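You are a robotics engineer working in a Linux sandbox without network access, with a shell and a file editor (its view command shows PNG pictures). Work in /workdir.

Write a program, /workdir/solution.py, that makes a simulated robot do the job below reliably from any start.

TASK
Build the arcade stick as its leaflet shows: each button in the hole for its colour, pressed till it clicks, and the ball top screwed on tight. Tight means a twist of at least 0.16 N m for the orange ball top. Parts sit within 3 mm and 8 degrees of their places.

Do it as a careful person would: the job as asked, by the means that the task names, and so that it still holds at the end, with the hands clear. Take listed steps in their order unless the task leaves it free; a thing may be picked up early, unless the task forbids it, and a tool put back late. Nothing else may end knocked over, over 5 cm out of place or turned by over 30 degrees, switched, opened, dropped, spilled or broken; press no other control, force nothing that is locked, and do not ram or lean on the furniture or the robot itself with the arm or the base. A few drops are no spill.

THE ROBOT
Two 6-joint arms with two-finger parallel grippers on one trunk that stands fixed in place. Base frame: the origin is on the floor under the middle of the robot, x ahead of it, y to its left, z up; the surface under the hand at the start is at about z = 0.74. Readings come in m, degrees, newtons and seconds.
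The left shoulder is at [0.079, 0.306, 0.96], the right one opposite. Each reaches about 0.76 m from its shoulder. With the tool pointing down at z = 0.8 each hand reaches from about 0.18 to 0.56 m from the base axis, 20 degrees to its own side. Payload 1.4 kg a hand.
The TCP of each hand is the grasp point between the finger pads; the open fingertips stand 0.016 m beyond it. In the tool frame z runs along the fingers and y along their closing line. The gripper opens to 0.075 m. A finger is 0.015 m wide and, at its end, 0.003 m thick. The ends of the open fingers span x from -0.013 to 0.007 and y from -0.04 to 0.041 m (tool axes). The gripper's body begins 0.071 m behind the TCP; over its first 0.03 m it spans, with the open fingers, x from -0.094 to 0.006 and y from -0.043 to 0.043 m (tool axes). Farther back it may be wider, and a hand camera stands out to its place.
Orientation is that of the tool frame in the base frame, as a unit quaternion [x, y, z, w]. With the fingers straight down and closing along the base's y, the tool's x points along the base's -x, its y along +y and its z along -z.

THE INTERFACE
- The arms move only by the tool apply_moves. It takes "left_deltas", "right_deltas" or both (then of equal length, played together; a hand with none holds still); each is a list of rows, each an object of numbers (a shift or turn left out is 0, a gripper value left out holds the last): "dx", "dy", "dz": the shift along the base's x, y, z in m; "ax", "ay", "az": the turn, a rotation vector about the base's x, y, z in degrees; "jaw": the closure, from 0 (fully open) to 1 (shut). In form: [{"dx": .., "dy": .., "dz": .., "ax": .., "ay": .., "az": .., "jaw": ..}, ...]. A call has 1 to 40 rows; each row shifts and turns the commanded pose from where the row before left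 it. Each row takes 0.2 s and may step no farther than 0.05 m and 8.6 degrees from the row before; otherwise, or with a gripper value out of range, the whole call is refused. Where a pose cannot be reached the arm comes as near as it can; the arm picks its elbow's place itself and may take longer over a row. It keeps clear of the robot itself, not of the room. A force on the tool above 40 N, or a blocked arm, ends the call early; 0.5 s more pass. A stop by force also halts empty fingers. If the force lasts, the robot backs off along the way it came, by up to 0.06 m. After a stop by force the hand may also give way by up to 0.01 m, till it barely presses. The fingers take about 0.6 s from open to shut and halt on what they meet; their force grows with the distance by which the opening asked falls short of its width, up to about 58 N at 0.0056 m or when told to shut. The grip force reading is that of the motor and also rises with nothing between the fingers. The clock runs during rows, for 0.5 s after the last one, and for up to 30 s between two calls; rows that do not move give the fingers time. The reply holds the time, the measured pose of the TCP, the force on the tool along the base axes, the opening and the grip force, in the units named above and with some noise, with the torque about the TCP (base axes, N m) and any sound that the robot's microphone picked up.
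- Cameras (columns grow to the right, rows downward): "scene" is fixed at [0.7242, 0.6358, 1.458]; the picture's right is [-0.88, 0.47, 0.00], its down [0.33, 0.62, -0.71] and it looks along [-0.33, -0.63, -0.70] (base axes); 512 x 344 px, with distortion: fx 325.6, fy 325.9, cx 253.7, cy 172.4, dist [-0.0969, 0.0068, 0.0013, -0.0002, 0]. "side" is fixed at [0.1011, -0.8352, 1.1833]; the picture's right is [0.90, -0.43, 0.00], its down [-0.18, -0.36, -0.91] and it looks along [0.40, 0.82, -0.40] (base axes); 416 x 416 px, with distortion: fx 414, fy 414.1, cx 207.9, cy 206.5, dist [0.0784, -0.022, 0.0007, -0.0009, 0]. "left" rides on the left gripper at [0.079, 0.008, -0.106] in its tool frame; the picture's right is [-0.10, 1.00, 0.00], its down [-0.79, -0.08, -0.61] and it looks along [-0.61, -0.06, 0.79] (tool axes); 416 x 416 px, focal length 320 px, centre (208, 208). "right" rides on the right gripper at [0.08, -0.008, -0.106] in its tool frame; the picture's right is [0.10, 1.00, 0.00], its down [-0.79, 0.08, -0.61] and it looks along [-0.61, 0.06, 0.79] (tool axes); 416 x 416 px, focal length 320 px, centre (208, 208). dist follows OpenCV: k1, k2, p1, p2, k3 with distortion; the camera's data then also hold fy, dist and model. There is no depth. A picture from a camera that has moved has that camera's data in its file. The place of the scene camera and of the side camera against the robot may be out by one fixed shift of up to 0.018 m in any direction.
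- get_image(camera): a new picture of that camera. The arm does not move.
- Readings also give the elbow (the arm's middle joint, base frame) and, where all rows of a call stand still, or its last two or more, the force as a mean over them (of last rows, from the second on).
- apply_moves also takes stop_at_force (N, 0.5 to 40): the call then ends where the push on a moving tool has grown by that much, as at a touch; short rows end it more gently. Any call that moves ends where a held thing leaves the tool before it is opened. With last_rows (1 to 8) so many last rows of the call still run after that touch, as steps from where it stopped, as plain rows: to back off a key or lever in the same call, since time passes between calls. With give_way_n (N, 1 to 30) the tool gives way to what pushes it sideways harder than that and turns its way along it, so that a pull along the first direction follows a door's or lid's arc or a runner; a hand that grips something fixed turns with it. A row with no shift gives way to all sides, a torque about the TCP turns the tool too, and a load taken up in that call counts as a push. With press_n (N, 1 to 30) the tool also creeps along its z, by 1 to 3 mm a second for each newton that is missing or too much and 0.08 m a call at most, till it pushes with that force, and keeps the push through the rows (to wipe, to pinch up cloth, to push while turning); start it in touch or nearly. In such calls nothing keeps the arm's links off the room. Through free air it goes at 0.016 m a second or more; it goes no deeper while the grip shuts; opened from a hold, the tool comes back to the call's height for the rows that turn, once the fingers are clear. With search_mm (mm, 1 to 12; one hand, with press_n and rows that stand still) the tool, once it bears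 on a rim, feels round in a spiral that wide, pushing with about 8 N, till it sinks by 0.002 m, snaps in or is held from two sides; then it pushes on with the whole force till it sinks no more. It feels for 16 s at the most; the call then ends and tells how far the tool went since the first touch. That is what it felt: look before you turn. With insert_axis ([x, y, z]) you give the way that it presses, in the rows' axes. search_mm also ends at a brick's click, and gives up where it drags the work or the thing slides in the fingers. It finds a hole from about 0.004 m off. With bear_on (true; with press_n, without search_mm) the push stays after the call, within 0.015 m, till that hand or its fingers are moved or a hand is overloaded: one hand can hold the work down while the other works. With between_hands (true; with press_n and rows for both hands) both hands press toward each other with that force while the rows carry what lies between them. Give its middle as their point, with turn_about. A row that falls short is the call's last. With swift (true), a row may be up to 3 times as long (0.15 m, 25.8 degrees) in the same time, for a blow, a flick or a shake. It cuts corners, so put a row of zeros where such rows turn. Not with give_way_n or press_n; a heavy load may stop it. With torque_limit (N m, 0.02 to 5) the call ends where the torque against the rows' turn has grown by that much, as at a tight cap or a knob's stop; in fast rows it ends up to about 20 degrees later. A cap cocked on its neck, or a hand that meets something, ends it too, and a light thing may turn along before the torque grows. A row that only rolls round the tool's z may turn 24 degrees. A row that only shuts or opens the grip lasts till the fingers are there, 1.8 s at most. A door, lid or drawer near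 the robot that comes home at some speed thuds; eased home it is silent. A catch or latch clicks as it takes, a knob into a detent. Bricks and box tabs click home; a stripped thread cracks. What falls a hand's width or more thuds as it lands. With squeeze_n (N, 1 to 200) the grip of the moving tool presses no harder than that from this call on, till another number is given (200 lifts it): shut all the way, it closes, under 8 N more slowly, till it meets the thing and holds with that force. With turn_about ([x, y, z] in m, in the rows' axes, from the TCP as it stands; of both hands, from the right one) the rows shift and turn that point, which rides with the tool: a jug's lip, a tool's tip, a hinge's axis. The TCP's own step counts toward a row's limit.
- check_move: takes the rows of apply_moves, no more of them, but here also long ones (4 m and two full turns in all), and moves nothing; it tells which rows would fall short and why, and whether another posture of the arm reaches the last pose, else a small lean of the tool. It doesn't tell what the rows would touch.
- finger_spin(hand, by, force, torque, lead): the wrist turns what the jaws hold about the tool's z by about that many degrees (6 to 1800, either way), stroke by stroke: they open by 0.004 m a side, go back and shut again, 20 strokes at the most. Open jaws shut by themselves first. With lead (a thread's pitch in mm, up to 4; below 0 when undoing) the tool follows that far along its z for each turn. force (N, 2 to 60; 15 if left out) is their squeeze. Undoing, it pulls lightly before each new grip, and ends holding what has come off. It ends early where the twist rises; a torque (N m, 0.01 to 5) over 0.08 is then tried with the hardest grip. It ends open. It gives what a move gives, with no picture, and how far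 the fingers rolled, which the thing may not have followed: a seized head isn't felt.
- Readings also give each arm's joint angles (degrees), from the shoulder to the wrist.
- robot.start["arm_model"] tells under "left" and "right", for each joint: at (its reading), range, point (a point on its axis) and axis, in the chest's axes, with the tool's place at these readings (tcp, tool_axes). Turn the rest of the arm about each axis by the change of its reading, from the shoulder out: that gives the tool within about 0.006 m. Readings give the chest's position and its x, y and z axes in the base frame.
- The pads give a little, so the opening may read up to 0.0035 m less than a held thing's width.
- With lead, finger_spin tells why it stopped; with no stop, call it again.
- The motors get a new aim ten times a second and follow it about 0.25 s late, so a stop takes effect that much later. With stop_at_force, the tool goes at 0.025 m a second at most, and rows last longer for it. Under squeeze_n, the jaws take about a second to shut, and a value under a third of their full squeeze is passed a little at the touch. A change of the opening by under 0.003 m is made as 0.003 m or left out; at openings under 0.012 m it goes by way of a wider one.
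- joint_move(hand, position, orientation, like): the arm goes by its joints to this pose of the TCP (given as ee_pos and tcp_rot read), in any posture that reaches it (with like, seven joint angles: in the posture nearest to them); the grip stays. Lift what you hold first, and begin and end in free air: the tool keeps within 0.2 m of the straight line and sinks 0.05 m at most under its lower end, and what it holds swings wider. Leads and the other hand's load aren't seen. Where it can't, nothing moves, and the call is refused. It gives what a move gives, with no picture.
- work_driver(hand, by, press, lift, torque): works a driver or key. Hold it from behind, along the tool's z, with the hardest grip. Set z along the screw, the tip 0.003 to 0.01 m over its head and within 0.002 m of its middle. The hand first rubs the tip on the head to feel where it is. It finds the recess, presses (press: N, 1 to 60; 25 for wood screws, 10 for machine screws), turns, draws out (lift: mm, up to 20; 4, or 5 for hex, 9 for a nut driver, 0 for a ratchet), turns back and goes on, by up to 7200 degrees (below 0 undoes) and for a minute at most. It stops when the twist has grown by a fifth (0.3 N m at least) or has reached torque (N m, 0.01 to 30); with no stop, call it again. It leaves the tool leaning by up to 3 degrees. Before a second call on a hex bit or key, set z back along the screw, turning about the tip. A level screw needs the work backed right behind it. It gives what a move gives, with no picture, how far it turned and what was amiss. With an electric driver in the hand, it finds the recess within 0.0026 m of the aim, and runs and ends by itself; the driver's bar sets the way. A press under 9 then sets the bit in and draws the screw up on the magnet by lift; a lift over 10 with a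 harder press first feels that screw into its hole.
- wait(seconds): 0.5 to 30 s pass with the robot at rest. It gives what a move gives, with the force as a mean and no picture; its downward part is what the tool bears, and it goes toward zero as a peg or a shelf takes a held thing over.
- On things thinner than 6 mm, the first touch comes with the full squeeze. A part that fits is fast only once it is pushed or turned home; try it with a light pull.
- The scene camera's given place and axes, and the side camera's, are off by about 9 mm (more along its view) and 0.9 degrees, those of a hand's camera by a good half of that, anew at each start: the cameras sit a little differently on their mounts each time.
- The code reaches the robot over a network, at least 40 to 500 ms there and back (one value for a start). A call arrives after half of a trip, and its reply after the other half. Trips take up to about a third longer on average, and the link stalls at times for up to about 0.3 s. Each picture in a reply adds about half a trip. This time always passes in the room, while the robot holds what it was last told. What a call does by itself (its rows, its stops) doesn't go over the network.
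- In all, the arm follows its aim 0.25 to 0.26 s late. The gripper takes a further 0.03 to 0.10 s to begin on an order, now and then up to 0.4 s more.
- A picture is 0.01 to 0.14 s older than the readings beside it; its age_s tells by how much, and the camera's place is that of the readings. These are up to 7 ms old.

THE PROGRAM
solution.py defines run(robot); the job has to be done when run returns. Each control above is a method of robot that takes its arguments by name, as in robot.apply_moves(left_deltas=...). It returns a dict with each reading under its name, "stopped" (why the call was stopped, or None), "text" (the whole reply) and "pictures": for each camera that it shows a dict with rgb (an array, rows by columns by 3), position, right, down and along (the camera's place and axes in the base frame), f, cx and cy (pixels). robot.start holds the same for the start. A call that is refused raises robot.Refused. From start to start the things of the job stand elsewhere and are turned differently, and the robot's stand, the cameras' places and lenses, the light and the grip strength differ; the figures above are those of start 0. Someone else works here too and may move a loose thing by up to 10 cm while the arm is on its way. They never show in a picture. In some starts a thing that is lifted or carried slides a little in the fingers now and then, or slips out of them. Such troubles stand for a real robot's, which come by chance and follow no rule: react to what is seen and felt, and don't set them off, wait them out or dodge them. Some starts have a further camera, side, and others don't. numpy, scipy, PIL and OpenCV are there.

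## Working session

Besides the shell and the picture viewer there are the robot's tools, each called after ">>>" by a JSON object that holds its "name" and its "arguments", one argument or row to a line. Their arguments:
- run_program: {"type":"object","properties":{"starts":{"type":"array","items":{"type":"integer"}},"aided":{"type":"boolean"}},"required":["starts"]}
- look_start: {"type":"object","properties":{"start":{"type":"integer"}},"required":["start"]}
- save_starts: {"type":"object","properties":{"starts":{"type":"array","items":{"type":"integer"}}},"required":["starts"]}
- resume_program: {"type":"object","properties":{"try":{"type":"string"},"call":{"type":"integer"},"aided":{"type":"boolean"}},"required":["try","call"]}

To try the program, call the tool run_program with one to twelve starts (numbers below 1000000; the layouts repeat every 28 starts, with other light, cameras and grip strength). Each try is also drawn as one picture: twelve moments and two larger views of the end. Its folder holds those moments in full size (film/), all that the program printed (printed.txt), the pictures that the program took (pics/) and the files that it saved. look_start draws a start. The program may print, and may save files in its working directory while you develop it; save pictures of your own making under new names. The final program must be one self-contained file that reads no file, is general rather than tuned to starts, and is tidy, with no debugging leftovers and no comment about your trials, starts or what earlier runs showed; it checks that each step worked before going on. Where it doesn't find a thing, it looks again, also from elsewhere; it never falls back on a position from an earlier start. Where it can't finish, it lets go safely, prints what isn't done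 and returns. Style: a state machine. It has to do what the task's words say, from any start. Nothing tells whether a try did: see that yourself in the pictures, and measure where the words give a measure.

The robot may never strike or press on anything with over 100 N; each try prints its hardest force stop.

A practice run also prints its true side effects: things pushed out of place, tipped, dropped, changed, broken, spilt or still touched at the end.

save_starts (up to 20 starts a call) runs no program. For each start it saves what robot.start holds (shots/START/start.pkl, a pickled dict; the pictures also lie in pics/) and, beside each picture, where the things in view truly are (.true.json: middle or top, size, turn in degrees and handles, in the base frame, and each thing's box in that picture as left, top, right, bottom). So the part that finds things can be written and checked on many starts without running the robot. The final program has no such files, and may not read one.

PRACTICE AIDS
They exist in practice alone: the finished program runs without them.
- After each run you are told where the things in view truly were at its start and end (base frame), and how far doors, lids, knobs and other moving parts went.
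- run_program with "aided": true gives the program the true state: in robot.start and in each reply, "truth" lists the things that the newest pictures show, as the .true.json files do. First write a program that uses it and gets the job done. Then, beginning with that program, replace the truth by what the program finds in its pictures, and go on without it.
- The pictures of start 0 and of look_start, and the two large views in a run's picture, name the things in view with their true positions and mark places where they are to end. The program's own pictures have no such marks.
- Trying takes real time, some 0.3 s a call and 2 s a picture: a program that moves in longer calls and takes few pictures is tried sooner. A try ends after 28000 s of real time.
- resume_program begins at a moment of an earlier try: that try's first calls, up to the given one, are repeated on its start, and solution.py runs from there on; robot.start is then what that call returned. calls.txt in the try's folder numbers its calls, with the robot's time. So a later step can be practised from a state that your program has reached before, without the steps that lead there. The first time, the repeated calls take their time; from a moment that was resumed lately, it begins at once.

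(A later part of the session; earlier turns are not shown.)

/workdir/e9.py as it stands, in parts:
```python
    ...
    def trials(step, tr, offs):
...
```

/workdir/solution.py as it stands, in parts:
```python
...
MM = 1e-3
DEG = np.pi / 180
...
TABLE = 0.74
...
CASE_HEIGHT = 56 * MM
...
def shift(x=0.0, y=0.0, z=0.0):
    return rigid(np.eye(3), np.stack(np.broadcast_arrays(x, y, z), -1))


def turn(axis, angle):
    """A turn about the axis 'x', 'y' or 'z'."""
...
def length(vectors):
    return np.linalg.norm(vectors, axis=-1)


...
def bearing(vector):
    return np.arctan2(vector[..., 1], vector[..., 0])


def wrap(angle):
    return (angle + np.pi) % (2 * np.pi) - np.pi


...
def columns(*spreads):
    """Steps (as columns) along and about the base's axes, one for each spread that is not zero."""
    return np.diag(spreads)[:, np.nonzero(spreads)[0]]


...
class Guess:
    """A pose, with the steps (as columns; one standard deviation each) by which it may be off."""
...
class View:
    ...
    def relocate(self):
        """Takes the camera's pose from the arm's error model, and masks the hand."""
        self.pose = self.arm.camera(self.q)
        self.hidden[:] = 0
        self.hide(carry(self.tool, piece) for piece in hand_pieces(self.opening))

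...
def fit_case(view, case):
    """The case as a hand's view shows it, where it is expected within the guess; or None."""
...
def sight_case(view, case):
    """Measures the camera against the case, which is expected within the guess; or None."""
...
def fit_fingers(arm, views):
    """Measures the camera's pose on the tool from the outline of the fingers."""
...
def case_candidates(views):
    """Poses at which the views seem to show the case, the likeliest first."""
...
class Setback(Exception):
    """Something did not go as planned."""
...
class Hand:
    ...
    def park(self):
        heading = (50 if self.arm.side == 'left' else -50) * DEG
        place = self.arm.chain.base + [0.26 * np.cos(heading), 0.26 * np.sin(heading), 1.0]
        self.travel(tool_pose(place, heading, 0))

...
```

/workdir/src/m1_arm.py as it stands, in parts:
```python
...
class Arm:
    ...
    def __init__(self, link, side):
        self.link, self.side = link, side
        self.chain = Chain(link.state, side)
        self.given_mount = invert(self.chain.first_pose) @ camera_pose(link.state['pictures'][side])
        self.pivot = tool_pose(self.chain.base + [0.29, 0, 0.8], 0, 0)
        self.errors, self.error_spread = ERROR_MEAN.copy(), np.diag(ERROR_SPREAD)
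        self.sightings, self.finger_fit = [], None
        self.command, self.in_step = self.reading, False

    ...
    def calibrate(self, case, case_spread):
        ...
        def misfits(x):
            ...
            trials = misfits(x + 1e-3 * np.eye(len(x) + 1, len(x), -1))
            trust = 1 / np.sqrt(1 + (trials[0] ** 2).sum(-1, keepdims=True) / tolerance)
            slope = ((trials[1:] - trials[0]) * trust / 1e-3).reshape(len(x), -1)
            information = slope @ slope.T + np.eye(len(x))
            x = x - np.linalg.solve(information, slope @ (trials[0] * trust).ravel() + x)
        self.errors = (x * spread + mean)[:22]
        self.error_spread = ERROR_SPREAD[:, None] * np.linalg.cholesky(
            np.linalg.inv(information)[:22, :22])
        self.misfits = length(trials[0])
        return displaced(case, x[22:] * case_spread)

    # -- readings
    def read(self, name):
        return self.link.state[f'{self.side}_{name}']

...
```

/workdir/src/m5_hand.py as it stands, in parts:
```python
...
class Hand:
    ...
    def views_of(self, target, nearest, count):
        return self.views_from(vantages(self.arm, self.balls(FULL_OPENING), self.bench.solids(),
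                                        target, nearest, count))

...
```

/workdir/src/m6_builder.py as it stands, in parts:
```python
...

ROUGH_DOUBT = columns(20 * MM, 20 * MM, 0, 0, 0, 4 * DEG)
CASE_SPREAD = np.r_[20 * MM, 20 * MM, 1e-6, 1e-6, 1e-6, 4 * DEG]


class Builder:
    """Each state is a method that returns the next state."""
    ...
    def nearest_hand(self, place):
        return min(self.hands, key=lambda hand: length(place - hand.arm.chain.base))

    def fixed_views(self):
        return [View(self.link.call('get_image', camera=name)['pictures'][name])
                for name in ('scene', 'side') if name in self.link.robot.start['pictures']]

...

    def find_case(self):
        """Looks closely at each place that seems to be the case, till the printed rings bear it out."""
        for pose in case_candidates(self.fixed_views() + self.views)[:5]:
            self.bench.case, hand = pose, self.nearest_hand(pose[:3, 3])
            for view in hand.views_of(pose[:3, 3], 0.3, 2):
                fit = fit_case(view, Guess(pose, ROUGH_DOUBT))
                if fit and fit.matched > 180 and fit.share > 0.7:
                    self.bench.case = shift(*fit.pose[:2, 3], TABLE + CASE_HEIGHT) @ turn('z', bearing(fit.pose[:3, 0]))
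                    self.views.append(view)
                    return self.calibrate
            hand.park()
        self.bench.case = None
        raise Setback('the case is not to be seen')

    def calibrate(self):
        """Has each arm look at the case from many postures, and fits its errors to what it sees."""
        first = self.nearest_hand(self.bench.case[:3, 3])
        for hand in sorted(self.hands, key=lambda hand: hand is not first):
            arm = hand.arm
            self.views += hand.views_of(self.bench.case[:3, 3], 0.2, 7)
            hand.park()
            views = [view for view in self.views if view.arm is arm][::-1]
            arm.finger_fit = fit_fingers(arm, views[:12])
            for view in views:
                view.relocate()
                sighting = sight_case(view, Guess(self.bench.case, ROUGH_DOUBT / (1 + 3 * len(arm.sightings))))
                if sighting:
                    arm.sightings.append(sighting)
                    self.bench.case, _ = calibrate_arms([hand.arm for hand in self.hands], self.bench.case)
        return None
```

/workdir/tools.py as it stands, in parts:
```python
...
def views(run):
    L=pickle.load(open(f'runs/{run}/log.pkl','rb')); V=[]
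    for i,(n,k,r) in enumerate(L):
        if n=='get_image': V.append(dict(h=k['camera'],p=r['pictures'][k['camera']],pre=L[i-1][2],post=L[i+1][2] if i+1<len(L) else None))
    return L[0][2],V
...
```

```bash
cd /workdir && python3 - <<'E'
p='/workdir/src/m6_builder.py'; s=open(p).read()
s=s[:s.index("    def find_case")]+'''    def find_case(self):
        """Looks closely at each place that seems to be the case, till the printed rings bear it out."""
        for pose in case_candidates(self.fixed_views() + self.views)[:5]:
            self.bench.case, hand = pose, self.nearest_hand(pose[:3, 3])
            for count in (1, 3):
                for view in hand.views_of(pose[:3, 3], 0.3, count):
                    fit = fit_case(view, Guess(pose, ROUGH_DOUBT))
                    if fit and fit.matched > 180 and fit.share > 0.7:
                        self.bench.case = levelled(fit.pose)
                        self.views.append(view)
                        return self.calibrate
            hand.park()
        self.bench.case = None
        raise Setback('the case is not to be seen')

    def calibrate(self):
        """Has each arm look at the case from many postures, and fits its errors to what it sees."""
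        first = self.nearest_hand(self.bench.case[:3, 3])
        for hand in sorted(self.hands, key=lambda hand: hand is not first):
            arm, rough = hand.arm, self.bench.case
            earlier = [view for view in self.views if view.arm is arm]
            close = hand.views_of(rough[:3, 3], 0.2, 7)
            hand.park()
            self.views += close
            if arm.calibrated:
                continue
            spread = ROUGH_SPREAD * (1e-3 if any(h.arm.calibrated for h in self.hands) else 1)
            arm.sightings, arm.finger_fit = [], fit_fingers(arm, close + earlier[::4])
            for view in close + earlier:
                view.relocate()
                doubt = ROUGH_DOUBT / (1 + len(arm.sightings)) ** 2
                sighting = sight_case(view, Guess(self.bench.case, doubt))
                if sighting:
                    arm.sightings.append(sighting)
                    self.bench.case = arm.calibrate(rough, spread)
            if not arm.calibrated:
                raise Setback(f'the {arm.side} arm cannot be calibrated')
        for view in self.views:
            view.relocate()
        return self.find_parts
'''
s=s.replace('''ROUGH_DOUBT = columns(20 * MM, 20 * MM, 0, 0, 0, 4 * DEG)
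CASE_SPREAD = np.r_[20 * MM, 20 * MM, 1e-6, 1e-6, 1e-6, 4 * DEG]
''','''ROUGH_SPREAD = np.array([20 * MM, 20 * MM, 0, 0, 0, 4 * DEG])    # of a first guess at the case's pose
ROUGH_DOUBT = columns(*ROUGH_SPREAD)


def levelled(case):
    return shift(*case[:2, 3], TABLE + CASE_HEIGHT) @ turn('z', bearing(case[:3, 0]))
''')
open(p,'w').write(s)
p='/workdir/src/m1_arm.py'; s=open(p).read()
s=s.replace("self.sightings, self.finger_fit = [], None","self.sightings, self.finger_fit, self.calibrated = [], None, False")
s=s.replace("        self.misfits = length(trials[0])\n","        self.misfits = length(trials[0])\n        self.calibrated = (self.misfits < 4).sum() > max(5, 0.7 * len(self.misfits))\n")
open(p,'w').write(s)
E
cat > wrap.py <<'E'

import pickle, time, traceback
np.set_printoptions(precision=2, suppress=True, linewidth=170)
mm = lambda d: (np.array(d) * 1e3).round(1)
class Logged:
    def __init__(s, robot): s.r = robot; s.start = robot.start; s.Refused = robot.Refused; s.log = [('start', None, robot.start)]
    def __getattr__(s, n):
        def f(**k):
            r = getattr(s.r, n)(**k); s.log.append((n, k, r)); return r
        return f
    def dump(s): pickle.dump(s.log, open('log.pkl', 'wb'))
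E
cat > g1.py <<'E'
def run(robot):
    R = Logged(robot); b = Builder(R); b.find_parts = None; state = b.look_around; t0 = time.time()
    try:
        while state: state = state()
        T = {(t['name'], tuple(t['centre'])): t for x in R.log for t in x[2].get('truth', [])}
        c = next(t for t in T.values() if 'case' in t['name'])
        print('case', mm(b.bench.case[:2, 3] - c['centre'][:2]), round(bearing(b.bench.case[:3, 0]) / DEG - c['yaw'], 1), [(len(h.arm.misfits), h.arm.misfits.max().round(1)) for h in b.hands], len(b.views), '%.0fs' % (time.time() - t0))
        pickle.dump(dict(case=b.bench.case, T=list(T.values()), errors=[(h.arm.errors, h.arm.error_spread) for h in b.hands], start=robot.start, views=[dict(rgb=v.rgb.astype(np.uint8), q=v.q, side=v.arm.side, opening=v.opening) for v in b.views]), open('views.pkl', 'wb'))
    except Exception: R.dump(); raise
E
cat > gb.sh <<'E'
cd /workdir; cat src/m*.py wrap.py $1 > solution.py && python3 -c "import solution"
E
sh gb.sh g1.py
```

```text
(no output)
```

>>> {"name": "run_program", "arguments": {
  "starts": [105,127],
  "aided": true
}}

```text
start 105: the program ran to its end; ended at 209 s after 97 calls; force stops 0; side effects: none; picture: runs/022_start105/film.png
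truly, at the start (base frame, m): grey arcade stick case middle [0.365, 0.374, 0.789], turned -41.0 degrees; black shaft cover middle [0.314, 0.648, 0.755], turned -115.0 degrees; white dust washer middle [0.213, 0.618, 0.755], turned -21.0 degrees; wooden palm rest middle [0.168, 0.795, 0.748], turned 38.0 degrees; red arcade button middle [0.535, 0.258, 0.756], turned -37.0 degrees; yellow arcade button middle [0.158, 0.465, 0.756], turned -17.0 degrees; green arcade button middle [0.234, 0.234, 0.756], turned -64.0 degrees; blue arcade button middle [0.432, 0.117, 0.756], turned -94.0 degrees; green arcade button middle [-0.02, 0.569, 0.756], turned -46.0 degrees; blue arcade button middle [0.479, 0.474, 0.756], turned -63.0 degrees; red arcade button middle [0.599, 0.296, 0.756], turned -5.0 degrees; yellow arcade button middle [0.181, 0.309, 0.756], turned 46.0 degrees; small white arcade button middle [0.519, 0.077, 0.756], turned -131.0 degrees; small purple arcade button middle [0.419, 0.56, 0.756], turned 179.0 degrees; orange ball top middle [0.292, 0.552, 0.757], turned 124.0 degrees; lever parts board middle [0.203, 0.592, 0.747], turned -21.0 degrees
truly, at the end (base frame, m): grey arcade stick case middle [0.365, 0.374, 0.789], turned -41.0 degrees; black shaft cover middle [0.314, 0.648, 0.755], turned -115.0 degrees; white dust washer middle [0.213, 0.618, 0.755], turned -21.0 degrees; wooden palm rest middle [0.168, 0.795, 0.748], turned 38.0 degrees; red arcade button middle [0.535, 0.258, 0.756], turned -37.0 degrees; yellow arcade button middle [0.158, 0.465, 0.756], turned -17.0 degrees; green arcade button middle [0.234, 0.234, 0.756], turned -64.0 degrees; blue arcade button middle [0.432, 0.117, 0.756], turned -94.0 degrees; green arcade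 button middle [-0.02, 0.569, 0.756], turned -46.0 degrees; blue arcade button middle [0.479, 0.474, 0.756], turned -63.0 degrees; red arcade button middle [0.599, 0.296, 0.756], turned -5.0 degrees; yellow arcade button middle [0.181, 0.309, 0.756], turned 46.0 degrees; small white arcade button middle [0.519, 0.077, 0.756], turned -131.0 degrees; small purple arcade button middle [0.419, 0.56, 0.756], turned 179.0 degrees; lever parts board middle [0.203, 0.592, 0.747], turned -21.0 degrees; arcade stick leaflet middle [0.547, 0.673, 0.873], turned -50.0 degrees
case [-2.4 -0.5] 0.2 [(14, np.float64(3.0)), (9, np.float64(3.5))] 41 53s

start 127: the program ran to its end; ended at 213 s after 97 calls; force stops 0; side effects: none; picture: runs/022_start127/film.png
truly, at the start (base frame, m): grey arcade stick case middle [0.383, 0.25, 0.789], turned 41.0 degrees; black shaft cover middle [0.476, 0.467, 0.755], turned -16.0 degrees; white dust washer middle [0.422, 0.577, 0.755], turned -32.0 degrees; wooden palm rest middle [0.158, 0.725, 0.748], turned -142.0 degrees; red arcade button middle [0.509, 0.05, 0.756], turned -105.0 degrees; yellow arcade button middle [0.227, 0.488, 0.756], turned -9.0 degrees; green arcade button middle [0.611, 0.051, 0.756], turned -148.0 degrees; blue arcade button middle [0.6, 0.169, 0.756], turned -110.0 degrees; green arcade button middle [0.282, 0.371, 0.756], turned -44.0 degrees; blue arcade button middle [0.574, 0.001, 0.756], turned -9.0 degrees; red arcade button middle [0.541, 0.461, 0.756], turned -130.0 degrees; yellow arcade button middle [0.139, 0.509, 0.756], turned 63.0 degrees; small white arcade button middle [0.687, 0.295, 0.756], turned -118.0 degrees; small purple arcade button middle [0.29, 0.608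, 0.756], turned 74.0 degrees; orange ball top middle [0.603, 0.343, 0.756], turned 67.0 degrees; lever parts board middle [0.407, 0.553, 0.747], turned -32.0 degrees
truly, at the end (base frame, m): grey arcade stick case middle [0.383, 0.25, 0.789], turned 41.0 degrees; black shaft cover middle [0.476, 0.467, 0.755], turned -16.0 degrees; white dust washer middle [0.422, 0.577, 0.755], turned -32.0 degrees; wooden palm rest middle [0.158, 0.725, 0.748], turned -142.0 degrees; red arcade button middle [0.509, 0.05, 0.756], turned -105.0 degrees; yellow arcade button middle [0.227, 0.488, 0.756], turned -9.0 degrees; green arcade button middle [0.611, 0.051, 0.756], turned -148.0 degrees; blue arcade button middle [0.6, 0.169, 0.756], turned -110.0 degrees; green arcade button middle [0.282, 0.371, 0.756], turned -44.0 degrees; blue arcade button middle [0.574, 0.001, 0.756], turned -9.0 degrees; red arcade button middle [0.541, 0.461, 0.756], turned -130.0 degrees; yellow arcade button middle [0.139, 0.509, 0.756], turned 63.0 degrees; small white arcade button middle [0.687, 0.295, 0.756], turned -118.0 degrees; small purple arcade button middle [0.29, 0.608, 0.756], turned 74.0 degrees; orange ball top middle [0.603, 0.343, 0.756], turned 67.0 degrees; lever parts board middle [0.407, 0.553, 0.747], turned -32.0 degrees
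case [ 0.1 -0.6] 0.6 [(14, np.float64(3.6)), (9, np.float64(2.3))] 43 53s
```

```bash
cd /workdir && ls -la . src && wc -l src/*.py
```

```text
.:
total 144296
drwxr-xr-x  9 agent agent      4096 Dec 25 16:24 .
drwxr-xr-x 22 root  root       4096 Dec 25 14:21 ..
-rw-r--r--  1 agent agent 147525052 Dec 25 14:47 W.pkl
-rw-r--r--  1 agent agent       724 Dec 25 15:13 dev.py
-rw-r--r--  1 agent agent      1099 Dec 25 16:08 e10.py
-rw-r--r--  1 agent agent      1273 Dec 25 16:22 e11.py
-rw-r--r--  1 agent agent       985 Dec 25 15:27 e6.py
-rw-r--r--  1 agent agent      2768 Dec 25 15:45 e7.py
-rw-r--r--  1 agent agent      1313 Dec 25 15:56 e8.py
-rw-r--r--  1 agent agent      3060 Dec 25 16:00 e9.py
-rw-r--r--  1 agent agent       868 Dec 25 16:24 g1.py
-rw-r--r--  1 agent agent        84 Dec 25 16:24 gb.sh
-rw-r--r--  1 agent agent      4432 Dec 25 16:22 lab.py
-rw-r--r--  1 agent agent        88 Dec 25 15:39 lb.sh
-rw-r--r--  1 agent agent      1969 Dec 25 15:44 lg.py
drwxr-xr-x  3 agent agent      4096 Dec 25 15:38 old
drwxr-xr-x  2 agent agent      4096 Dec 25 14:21 pics
drwxr-xr-x 26 agent agent      4096 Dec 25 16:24 runs
drwxr-xr-x 42 agent agent      4096 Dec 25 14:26 shots
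-rw-r--r--  1 agent agent     74901 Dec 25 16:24 solution.py
drwxr-xr-x  2 agent agent      4096 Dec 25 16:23 src
drwxr-xr-x  3 agent agent      4096 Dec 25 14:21 start0
-rw-r--r--  1 agent agent      1534 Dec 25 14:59 t1.py
-rw-r--r--  1 agent agent       844 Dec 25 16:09 t10.py
-rw-r--r--  1 agent agent      2156 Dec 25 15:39 t11.py
-rw-r--r--  1 agent agent      1169 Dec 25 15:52 t12.py
-rw-r--r--  1 agent agent       652 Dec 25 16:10 t13.py
-rw-r--r--  1 agent agent       483 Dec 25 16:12 t14.py
-rw-r--r--  1 agent agent       483 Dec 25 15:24 t5.py
-rw-r--r--  1 agent agent      2062 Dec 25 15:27 t6.py
-rw-r--r--  1 agent agent      1011 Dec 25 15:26 t7.py
-rw-r--r--  1 agent agent       495 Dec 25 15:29 t8.py
-rw-r--r--  1 agent agent      1336 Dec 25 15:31 t9.py
-rw-r--r--  1 agent agent      2389 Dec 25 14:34 tools.py
drwxr-xr-x  2 agent agent      4096 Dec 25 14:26 v
-rw-r--r--  1 agent agent       478 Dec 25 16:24 wrap.py

src:
total 96
drwxr-xr-x 2 agent agent  4096 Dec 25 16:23 .
drwxr-xr-x 9 agent agent  4096 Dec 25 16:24 ..
-rw-r--r-- 1 agent agent  6222 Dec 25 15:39 m0_head.py
-rw-r--r-- 1 agent agent 13773 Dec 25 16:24 m1_arm.py
-rw-r--r-- 1 agent agent 14740 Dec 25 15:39 m2_see.py
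-rw-r--r-- 1 agent agent 12107 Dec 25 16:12 m2b_parts.py
-rw-r--r-- 1 agent agent  3318 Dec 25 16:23 m2c_search.py
-rw-r--r-- 1 agent agent  9122 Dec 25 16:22 m3_plan.py
-rw-r--r-- 1 agent agent  2707 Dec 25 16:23 m4_bench.py
-rw-r--r-- 1 agent agent  8307 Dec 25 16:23 m5_hand.py
-rw-r--r-- 1 agent agent  3259 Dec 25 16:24 m6_builder.py
  179 src/m0_head.py
  285 src/m1_arm.py
  318 src/m2_see.py
  233 src/m2b_parts.py
   70 src/m2c_search.py
  195 src/m3_plan.py
   67 src/m4_bench.py
  187 src/m5_hand.py
   72 src/m6_builder.py
 1606 total
```

```bash
cd /workdir && cat src/m0_head.py src/m1_arm.py
```

```text
"""Builds the arcade stick as its leaflet shows.

The program is a state machine (see Builder). It finds the case, calibrates the arms against
the rings printed on it, surveys the table for the parts, and then fits them in the leaflet's
order. Every part is measured before it is taken, in the hand, and once more where it sits.
Lengths are in metres and angles in radians, unless a name or a factor says otherwise.
"""
import itertools
from dataclasses import dataclass, field

import cv2
import numpy as np
from scipy.spatial.transform import Rotation

MM = 1e-3
DEG = np.pi / 180
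UP = np.array([0.0, 0.0, 1.0])
SIDES = ('left', 'right')

# The case, in its own frame: origin in the middle of its top, x toward the buttons and
# y toward the stripes.
TABLE = 0.74
CASE_HALF = np.array([150, 100]) * MM
CASE_HEIGHT = 56 * MM
STICK = np.array([-95, 15]) * MM
SMALL_HOLES = np.array([(-125, 77), (-60, 77)]) * MM
BIG_HOLES = np.array([(-5, 22), (36, 34), (77, 34), (118, 26),
                      (-5, -20), (36, -8), (77, -8), (118, -16)]) * MM
PEGS = np.array([(-80, -74), (80, -74)]) * MM
RINGS = ([(c, 15.55 * MM) for c in SMALL_HOLES] + [(c, 18.55 * MM) for c in BIG_HOLES]
         + [(STICK, 33.65 * MM)])
STRIPES = np.array([(-30, 141, 90.3, 5), (-20, 141, 81, 3.5)]) * MM   # x from, x to, y, width


# ---------------------------------------------------------------------------------------------
# Rigid transforms, as (stacks of) 4 x 4 matrices

def rigid(rotation, position):
    rotation, position = np.asarray(rotation, float), np.asarray(position, float)
    pose = np.zeros(np.broadcast_shapes(rotation.shape[:-2], position.shape[:-1]) + (4, 4))
    pose[..., :3, :3], pose[..., :3, 3], pose[..., 3, 3] = rotation, position, 1
    return pose


def shift(x=0.0, y=0.0, z=0.0):
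    return rigid(np.eye(3), np.stack(np.broadcast_arrays(x, y, z), -1))


def turn(axis, angle):
    """A turn about the axis 'x', 'y' or 'z'."""
    i, j = {'x': (1, 2), 'y': (2, 0), 'z': (0, 1)}[axis]
    pose = np.tile(np.eye(4), np.shape(angle) + (1, 1))
    pose[..., i, i] = pose[..., j, j] = np.cos(angle)
    pose[..., j, i], pose[..., i, j] = np.sin(angle), -np.sin(angle)
    return pose


def invert(pose):
    back = np.swapaxes(pose[..., :3, :3], -1, -2)
    return rigid(back, -(back @ pose[..., :3, 3:])[..., 0])


def carry(pose, points):
    """Points (n x 3) taken along by a pose, or by each of a stack of poses."""
    return points @ np.swapaxes(pose[..., :3, :3], -1, -2) + pose[..., None, :3, 3]


def displaced(pose, step):
    """The pose, shifted by step[:3] and turned about its own origin by step[3:] (base axes)."""
    step = np.asarray(step, float)
    spin = Rotation.from_rotvec(step[..., 3:].reshape(-1, 3)).as_matrix()
    spin = spin.reshape(step.shape[:-1] + (3, 3))
    return rigid(spin @ pose[..., :3, :3], pose[..., :3, 3] + step[..., :3])


def step_between(start, end):
    """The step for which displaced(start, step) is end."""
    spin = end[..., :3, :3] @ np.swapaxes(start[..., :3, :3], -1, -2)
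    angles = Rotation.from_matrix(spin.reshape(-1, 3, 3)).as_rotvec()
    return np.concatenate([end[..., :3, 3] - start[..., :3, 3],
                           angles.reshape(spin.shape[:-1])], -1)


def length(vectors):
    return np.linalg.norm(vectors, axis=-1)


def unit(vectors):
    return vectors / (length(vectors)[..., None] + 1e-12)


def tilt_of(pose):
    """The angle between a pose's z and the vertical."""
    return np.arccos(np.clip(pose[..., 2, 2], -1, 1))


def bearing(vector):
    return np.arctan2(vector[..., 1], vector[..., 0])


def wrap(angle):
    return (angle + np.pi) % (2 * np.pi) - np.pi


def cross_matrix(v):
    return np.array([[0, -v[2], v[1]], [v[2], 0, -v[0]], [-v[1], v[0], 0]])


def transfer(source, target):
    """Maps a step about the point source to the same motion as a step about the point target."""
    matrix = np.eye(6)
    matrix[:3, 3:] = -cross_matrix(np.asarray(target) - source)
    return matrix


def columns(*spreads):
    """Steps (as columns) along and about the base's axes, one for each spread that is not zero."""
    return np.diag(spreads)[:, np.nonzero(spreads)[0]]


@dataclass
class Guess:
    """A pose, with the steps (as columns; one standard deviation each) by which it may be off."""
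    pose: np.ndarray
    doubt: np.ndarray

    def carried(self, pose):
        return Guess(pose @ self.pose, np.kron(np.eye(2), pose[:3, :3]) @ self.doubt)

    def widened(self, *doubts):
        vectors, values, _ = np.linalg.svd(np.hstack((self.doubt,) + doubts), full_matrices=False)
        return Guess(self.pose, (vectors * values)[:, values > 1e-7])


FINGERS_DOWN = turn('y', np.pi)


def tool_pose(position, heading, pitch):
    """The tool, with its fingers leaning by pitch from straight down toward the heading."""
    return rigid(np.eye(3), position) @ turn('z', heading) @ turn('y', -pitch) @ FINGERS_DOWN


@dataclass
class Solid:
    """A box (three half sizes) or a drum along z (radius, half height) round its pose's origin."""
    pose: np.ndarray
    half: tuple

    def distance(self, points):
        local = abs((points - self.pose[:3, 3]) @ self.pose[:3, :3])
        if len(self.half) == 2:
            local = np.stack([np.hypot(local[..., 0], local[..., 1]), local[..., 2]], -1)
        beyond = local - self.half
        return length(np.maximum(beyond, 0)) + np.minimum(beyond.max(-1), 0)

    def corners(self):
        if len(self.half) == 3:
            return carry(self.pose, box_corners(np.negative(self.half), self.half))
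        return carry(self.pose, np.vstack([circle(self.half[0], z * self.half[1], 16) for z in (-1, 1)]))


def box_corners(low, high):
    return np.array(list(itertools.product(*zip(low, high))), float)


def circle(radius, height, count):
    angle = np.linspace(0, 2 * np.pi, count, endpoint=False)
    return np.c_[radius * np.cos(angle), radius * np.sin(angle), np.full(count, height)]


def drum(pose, radius, low, high):
    return Solid(pose @ shift(z=(low + high) / 2), (radius, (high - low) / 2))


def block(pose, low, high):
    low, high = np.array(low), np.array(high)
    return Solid(pose @ shift(*(low + high) / 2), tuple((high - low) / 2))


# ---------------------------------------------------------------------------------------------
# The arms: kinematics, calibration and motion

class Chain:
    """The nominal kinematics of an arm. Points in the arm's plane are complex: reach + i height."""

    def __init__(self, start, side):
        model = start['arm_model'][side]
        joints = [0, 1, 3, 4, 5, 6]
        chest = rigid(np.transpose(start['chest axes']), start['chest position'])
        points = carry(chest, np.array(model['point'])[joints])
        sense = np.array([-np.sign(model['axis'][0][2]), 1, 1, 1, 1, 1])
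        at = np.array(model['at'])[joints] * sense * DEG
        axis = chest[:3, :3] @ model['axis'][5]
        wrist = points[4] + axis * ((points[5] - points[4]) @ axis)
        self.limits = np.sort(np.array(model['range'])[joints].T * sense * DEG, axis=0)
        self.base = points[0] * [1, 1, 0]
        flat = carry(turn('z', at[0]), np.vstack([points[1:4], wrist]) - self.base) @ [1, 0, 1j]
        self.shoulder = flat[0]
        self.links = np.diff(flat) * np.exp(1j * np.cumsum(at[1:4]))
        self.first_pose = chest @ rigid(np.transpose(model['tool_axes']), model['tcp'])
        self.hand = -carry(invert(self.first_pose), wrist[None])[0]

    def flat_joints(self, q):
        """The elbow, the forearm's end and the wrist's middle in the arm's plane."""
        return self.shoulder + np.cumsum(self.links * np.exp(-1j * np.cumsum(q[..., 1:4], -1)), -1)

    def joint_places(self, q):
        flat, heading = self.flat_joints(q), -q[..., :1]
        return self.base + np.stack([flat.real * np.cos(heading), flat.real * np.sin(heading),
                                     flat.imag], -1)

    def forward(self, q):
        return (rigid(np.eye(3), self.joint_places(q)[..., 2, :]) @ turn('z', -q[..., 0])
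                @ turn('y', q[..., 1:4].sum(-1) - np.pi) @ turn('x', q[..., 4] - np.pi / 2)
                @ turn('z', q[..., 5]) @ FINGERS_DOWN @ shift(*self.hand))

    def inverse(self, pose):
        """The joint angles for a pose; out of reach, those of the stretched arm."""
        wrist = pose[..., :3, 3] - pose[..., :3, :3] @ self.hand - self.base
        q1 = -np.arctan2(wrist[..., 1], wrist[..., 0])
        m = turn('z', q1) @ pose @ FINGERS_DOWN
        total = np.arctan2(m[..., 0, 2], m[..., 2, 2]) + np.pi
        q5 = np.pi / 2 - np.arcsin(np.clip(m[..., 1, 2], -1, 1))
        q6 = np.arctan2(m[..., 1, 0], m[..., 1, 1])
        upper, fore, last = self.links
        span = length(wrist[..., :2]) + 1j * wrist[..., 2] - last * np.exp(-1j * total)
        span = span - self.shoulder
        bend = (abs(span) ** 2 - abs(upper) ** 2 - abs(fore) ** 2) / (2 * abs(upper * fore))
        q3 = np.angle(fore / upper) + np.arccos(np.clip(bend, -1, 1))
        q2 = np.angle((upper + fore * np.exp(-1j * q3)) / span)
        return np.stack([q1, q2, q3, total - q2 - q3, q5, q6], -1)

    def slack(self, q):
        """How far the joints are from their limits, and the elbow from being nearly straight."""
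        to_limits = np.minimum(q - self.limits[0], self.limits[1] - q).min(-1)
        bend = q[..., 2] - np.angle(self.links[1] / self.links[0])
        return np.minimum(to_limits, (bend - 14 * DEG) / 2)

    def gravity(self, q):
        """Rough torques (N m) of the arm's weight on its joints 2 to 5."""
        elbow, forearm, wrist = np.moveaxis(self.flat_joints(q).real, -1, 0)
        lean, roll = q[..., 1:4].sum(-1), q[..., 4]
        hand = wrist + 0.069 * np.sin(lean) * np.sin(roll)
        joints = [self.shoulder.real, elbow, forearm]
        masses = [(1.0, (joints[0] + elbow) / 2), (0.9, (elbow + forearm) / 2),
                  (0.4, (forearm + wrist) / 2), (1.05, hand)]
        torques = [sum(m * (r - joints[k]) for m, r in masses[k:]) for k in range(3)]
        return 9.81 * np.stack(torques + [-1.05 * 0.069 * np.cos(lean) * np.cos(roll)], -1)


# What lies between an arm's readings and its true pose: a step of its base, offsets of its six
# joints, the give of joints 2 to 5 per N m, and a step of its camera on the tool.
BASE, OFFSETS, GIVE, MOUNT = slice(0, 6), slice(6, 12), slice(12, 16), slice(16, 22)
ERROR_MEAN = np.r_[0, 0, 0, 0, -0.9 * DEG, 0, np.zeros(6),
                   np.array([0.05, 0.02, 0.33, 0.65]) * DEG, np.zeros(6)]
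ERROR_SPREAD = np.r_[[4 * MM] * 3, np.array([0.25, 0.4, 0.4]) * DEG,
                     np.array([0.4, 0.5, 0.4, 3.3, 1.8, 3.0, 0.02, 0.04, 0.12, 0.15]) * DEG,
                     [5 * MM] * 3, [0.5 * DEG] * 3]
UNMODELLED = np.r_[[0.4 * MM] * 3, [0.07 * DEG] * 3]
BACKLASH = 0.1 * DEG
STIFFNESS = np.array([80, 80, 80, 10, 10, 10])   # of the joints' servos, N m per radian


class Arm:
    """One arm. Poses are true ones unless they are called readings."""

    def __init__(self, link, side):
        self.link, self.side = link, side
        self.chain = Chain(link.state, side)
        self.given_mount = invert(self.chain.first_pose) @ camera_pose(link.state['pictures'][side])
        self.pivot = tool_pose(self.chain.base + [0.29, 0, 0.8], 0, 0)
        self.errors, self.error_spread = ERROR_MEAN.copy(), np.diag(ERROR_SPREAD)
        self.sightings, self.finger_fit, self.calibrated = [], None, False
        self.command, self.in_step = self.reading, False

    # -- the error model

    def bent(self, q, errors):
        give = errors[..., GIVE] * self.chain.gravity(q)
        return q + errors[..., OFFSETS] + np.pad(give, [(0, 0)] * (give.ndim - 1) + [(1, 1)])

    def base_pose(self, errors):
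        """The arm's base, which is set so that the tool is about right at the pivot."""
        there = self.chain.forward(self.bent(self.chain.inverse(self.pivot), errors))
        return (displaced(rigid(np.eye(3), self.pivot[:3, 3]), errors[..., BASE])
                @ rigid(np.eye(3), -there[..., :3, 3]))

    def true_pose(self, q, errors=None):
        errors = self.errors if errors is None else errors
        return self.base_pose(errors) @ self.chain.forward(self.bent(q, errors))

    def joints_for(self, pose):
        """The joint readings at which the tool truly has the pose."""
        wanted = self.chain.inverse(invert(self.base_pose(self.errors)) @ pose)
        q = wanted - self.errors[OFFSETS]
        for _ in range(2):
            q = q + wanted - self.bent(q, self.errors)
        return q

    def slack(self, q):
        bend = self.bent(q, self.errors)[..., 2] - np.angle(self.chain.links[1] / self.chain.links[0])
        return np.minimum(self.chain.slack(q), (bend - 10 * DEG) / 2)

    def mount(self, errors=None):
        return displaced(self.given_mount, (self.errors if errors is None else errors)[..., MOUNT])

    def camera(self, q, errors=None):
        return self.true_pose(q, errors) @ self.mount(errors)

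    def play(self, q):
        """Steps of the camera (as columns) that the error model cannot foresee."""
        camera, tool = self.camera(q)[:3, 3], self.true_pose(q)[:3, 3]
        return np.c_[transfer(tool, camera) * UNMODELLED,
                     transfer(self.chain.base, camera)[:, 5] * BACKLASH]

    def doubt(self, q):
        """Steps of the camera (as columns) that span all that is unknown about its pose."""
        trials = self.camera(q, self.errors + 0.1 * self.error_spread.T)
        return np.c_[10 * step_between(self.camera(q), trials).T, self.play(q)]

    def calibrate(self, case, case_spread):
        """Fits the errors to the sightings of the case and of the fingers; returns the case's pose."""
        q = np.array([s.q for s in self.sightings])
        seen = case @ np.array([s.camera for s in self.sightings])
        weights = np.array([np.linalg.inv(np.linalg.cholesky(s.noise)) for s in self.sightings])
        spread = np.r_[ERROR_SPREAD, case_spread]
        mean = np.r_[ERROR_MEAN, np.zeros(6)]

        def misfits(x):
            x = x * spread + mean
            moved = displaced(case, x[:, None, 22:]) @ invert(case) @ seen
            steps = step_between(moved, self.camera(q, x[:, None, :22]))
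            steps = (weights @ steps[..., None])[..., 0]
            if self.finger_fit is None:
                return steps
            mount, weight = self.finger_fit
            fingers = step_between(mount, self.mount(x[:, :22])) @ weight.T
            return np.concatenate([steps, fingers[:, None]], 1)

        x = np.zeros(len(mean))
        for tolerance in (1e4, 1e4, 100, 30, 30, 30):
            trials = misfits(x + 1e-3 * np.eye(len(x) + 1, len(x), -1))
            trust = 1 / np.sqrt(1 + (trials[0] ** 2).sum(-1, keepdims=True) / tolerance)
            slope = ((trials[1:] - trials[0]) * trust / 1e-3).reshape(len(x), -1)
            information = slope @ slope.T + np.eye(len(x))
            x = x - np.linalg.solve(information, slope @ (trials[0] * trust).ravel() + x)
        self.errors = (x * spread + mean)[:22]
        self.error_spread = ERROR_SPREAD[:, None] * np.linalg.cholesky(
            np.linalg.inv(information)[:22, :22])
        self.misfits = length(trials[0])
        self.calibrated = (self.misfits < 4).sum() > max(5, 0.7 * len(self.misfits))
        return displaced(case, x[22:] * case_spread)

    # -- readings

    def read(self, name):
        return self.link.state[f'{self.side}_{name}']

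    @property
    def reading(self):
        return rigid(Rotation.from_quat(self.read('tcp_rot')).as_matrix(), self.read('ee_pos'))

    @property
    def q(self):
        return self.chain.inverse(self.reading)

    @property
    def pose(self):
        return self.true_pose(self.q)

    @property
    def opening(self):
        return self.read('gripper_width')

    # -- motion

    def rows(self, steps, opening=None, **options):
        """Plays steps of the commanded pose; returns why they were stopped, if they were.

        The robot rounds each row, so what is lost in one is made up in the next.
        """
        rows, wanted, command = [], self.command, self.command
        for step in steps:
            wanted = displaced(wanted, step)
            row = np.rint(step_between(command, wanted) / ROW_UNITS / ROW_GRAIN) * ROW_GRAIN
            command = displaced(command, row * ROW_UNITS)
            rows.append(dict(zip(('dx', 'dy', 'dz', 'ax', 'ay', 'az'), row.round(4).tolist())))
        if opening is not None:
            rows[0]['jaw'] = float(np.clip(1 - opening / FULL_OPENING, 0, 1))
        for first in range(0, len(rows), 40):
            reply = self.link.call('apply_moves', **{f'{self.side}_deltas': rows[first:first + 40]},
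                                   **options)
            if reply['stopped']:
                self.command, self.in_step = self.reading, False
                return reply['stopped']
        self.command = command
        return None

    def get_in_step(self):
        """In free air, makes the robot's commanded pose and the one kept here the same again."""
        if not self.in_step:
            self.command = self.reading
            self.link.call('joint_move', hand=self.side, position=self.read('ee_pos'),
                           orientation=self.read('tcp_rot'), like=self.read('joint angles'))
            self.in_step = True

    def follow(self, path, stride=40 * MM, swing=7 * DEG, **options):
        """Goes through the joint readings of the path."""
        steps, last = [], self.command
        for pose in self.chain.forward(np.atleast_2d(path)):
            step = step_between(last, pose)
            count = int(max(length(step[:3]) / stride, length(step[3:]) / swing)) + 1
            steps += [step / count] * count
            last = pose
        return self.rows(steps, **options)

    def go(self, pose, **options):
        """Commands a pose nearby; friction leaves the tool a little short of it."""
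        return self.follow(self.joints_for(pose), **options)

    def descend(self, pose, **options):
        """Goes on down slowly, sideways first. The tool keeps its lag, so it ends at the pose."""
        step = step_between(self.reading, self.chain.forward(self.joints_for(pose)))
        count = max(int(abs(step[2]) / (2.5 * MM)), 1) + 1
        level = step * [1, 1, 0, 1, 1, 1]
        early = min(count, int(max(length(level[:3]) / (2 * MM), length(level[3:]) / DEG)) + 1)
        return self.rows([(step - level) / count + level * (k < early) / early for k in range(count)],
                         **options)

    def bear(self, poses, forces, **options):
        """Goes through poses at which the tool is held up, and pushes there with the forces."""
        q = self.joints_for(poses)
        nudged = self.chain.forward(q[:, None] + 1e-4 * np.eye(6))[..., :3, 3]
        levers = (nudged - self.chain.forward(q)[:, None, :3, 3]) / 1e-4
        torques = (levers @ np.asarray(forces)[..., None])[..., 0]
        return self.follow(q + torques / STIFFNESS, **options)

    def grip(self, opening, **options):
        """Works the fingers where the tool is, with no pull left in the joints."""
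        lag = step_between(self.command, self.reading)
        count = int(max(length(lag[:3]) / (30 * MM), length(lag[3:]) / (7 * DEG))) + 1
        self.rows([lag / count] * count)
        return self.rows([np.zeros(6)], opening=opening, **options)


ROW_UNITS = np.array([1, 1, 1, DEG, DEG, DEG])
ROW_GRAIN = np.repeat([1e-4, 0.01], 3)
FULL_OPENING = 75 * MM


class Link:
    """The robot, with its newest readings and what its microphone has picked up."""

    def __init__(self, robot):
        self.robot, self.state, self.sounds = robot, dict(robot.start), []

    def call(self, name, **arguments):
        reply = getattr(self.robot, name)(**arguments)
        self.state.update(reply)
        if reply.get('heard'):
            self.sounds.append(str(reply['heard']))
        return reply
```

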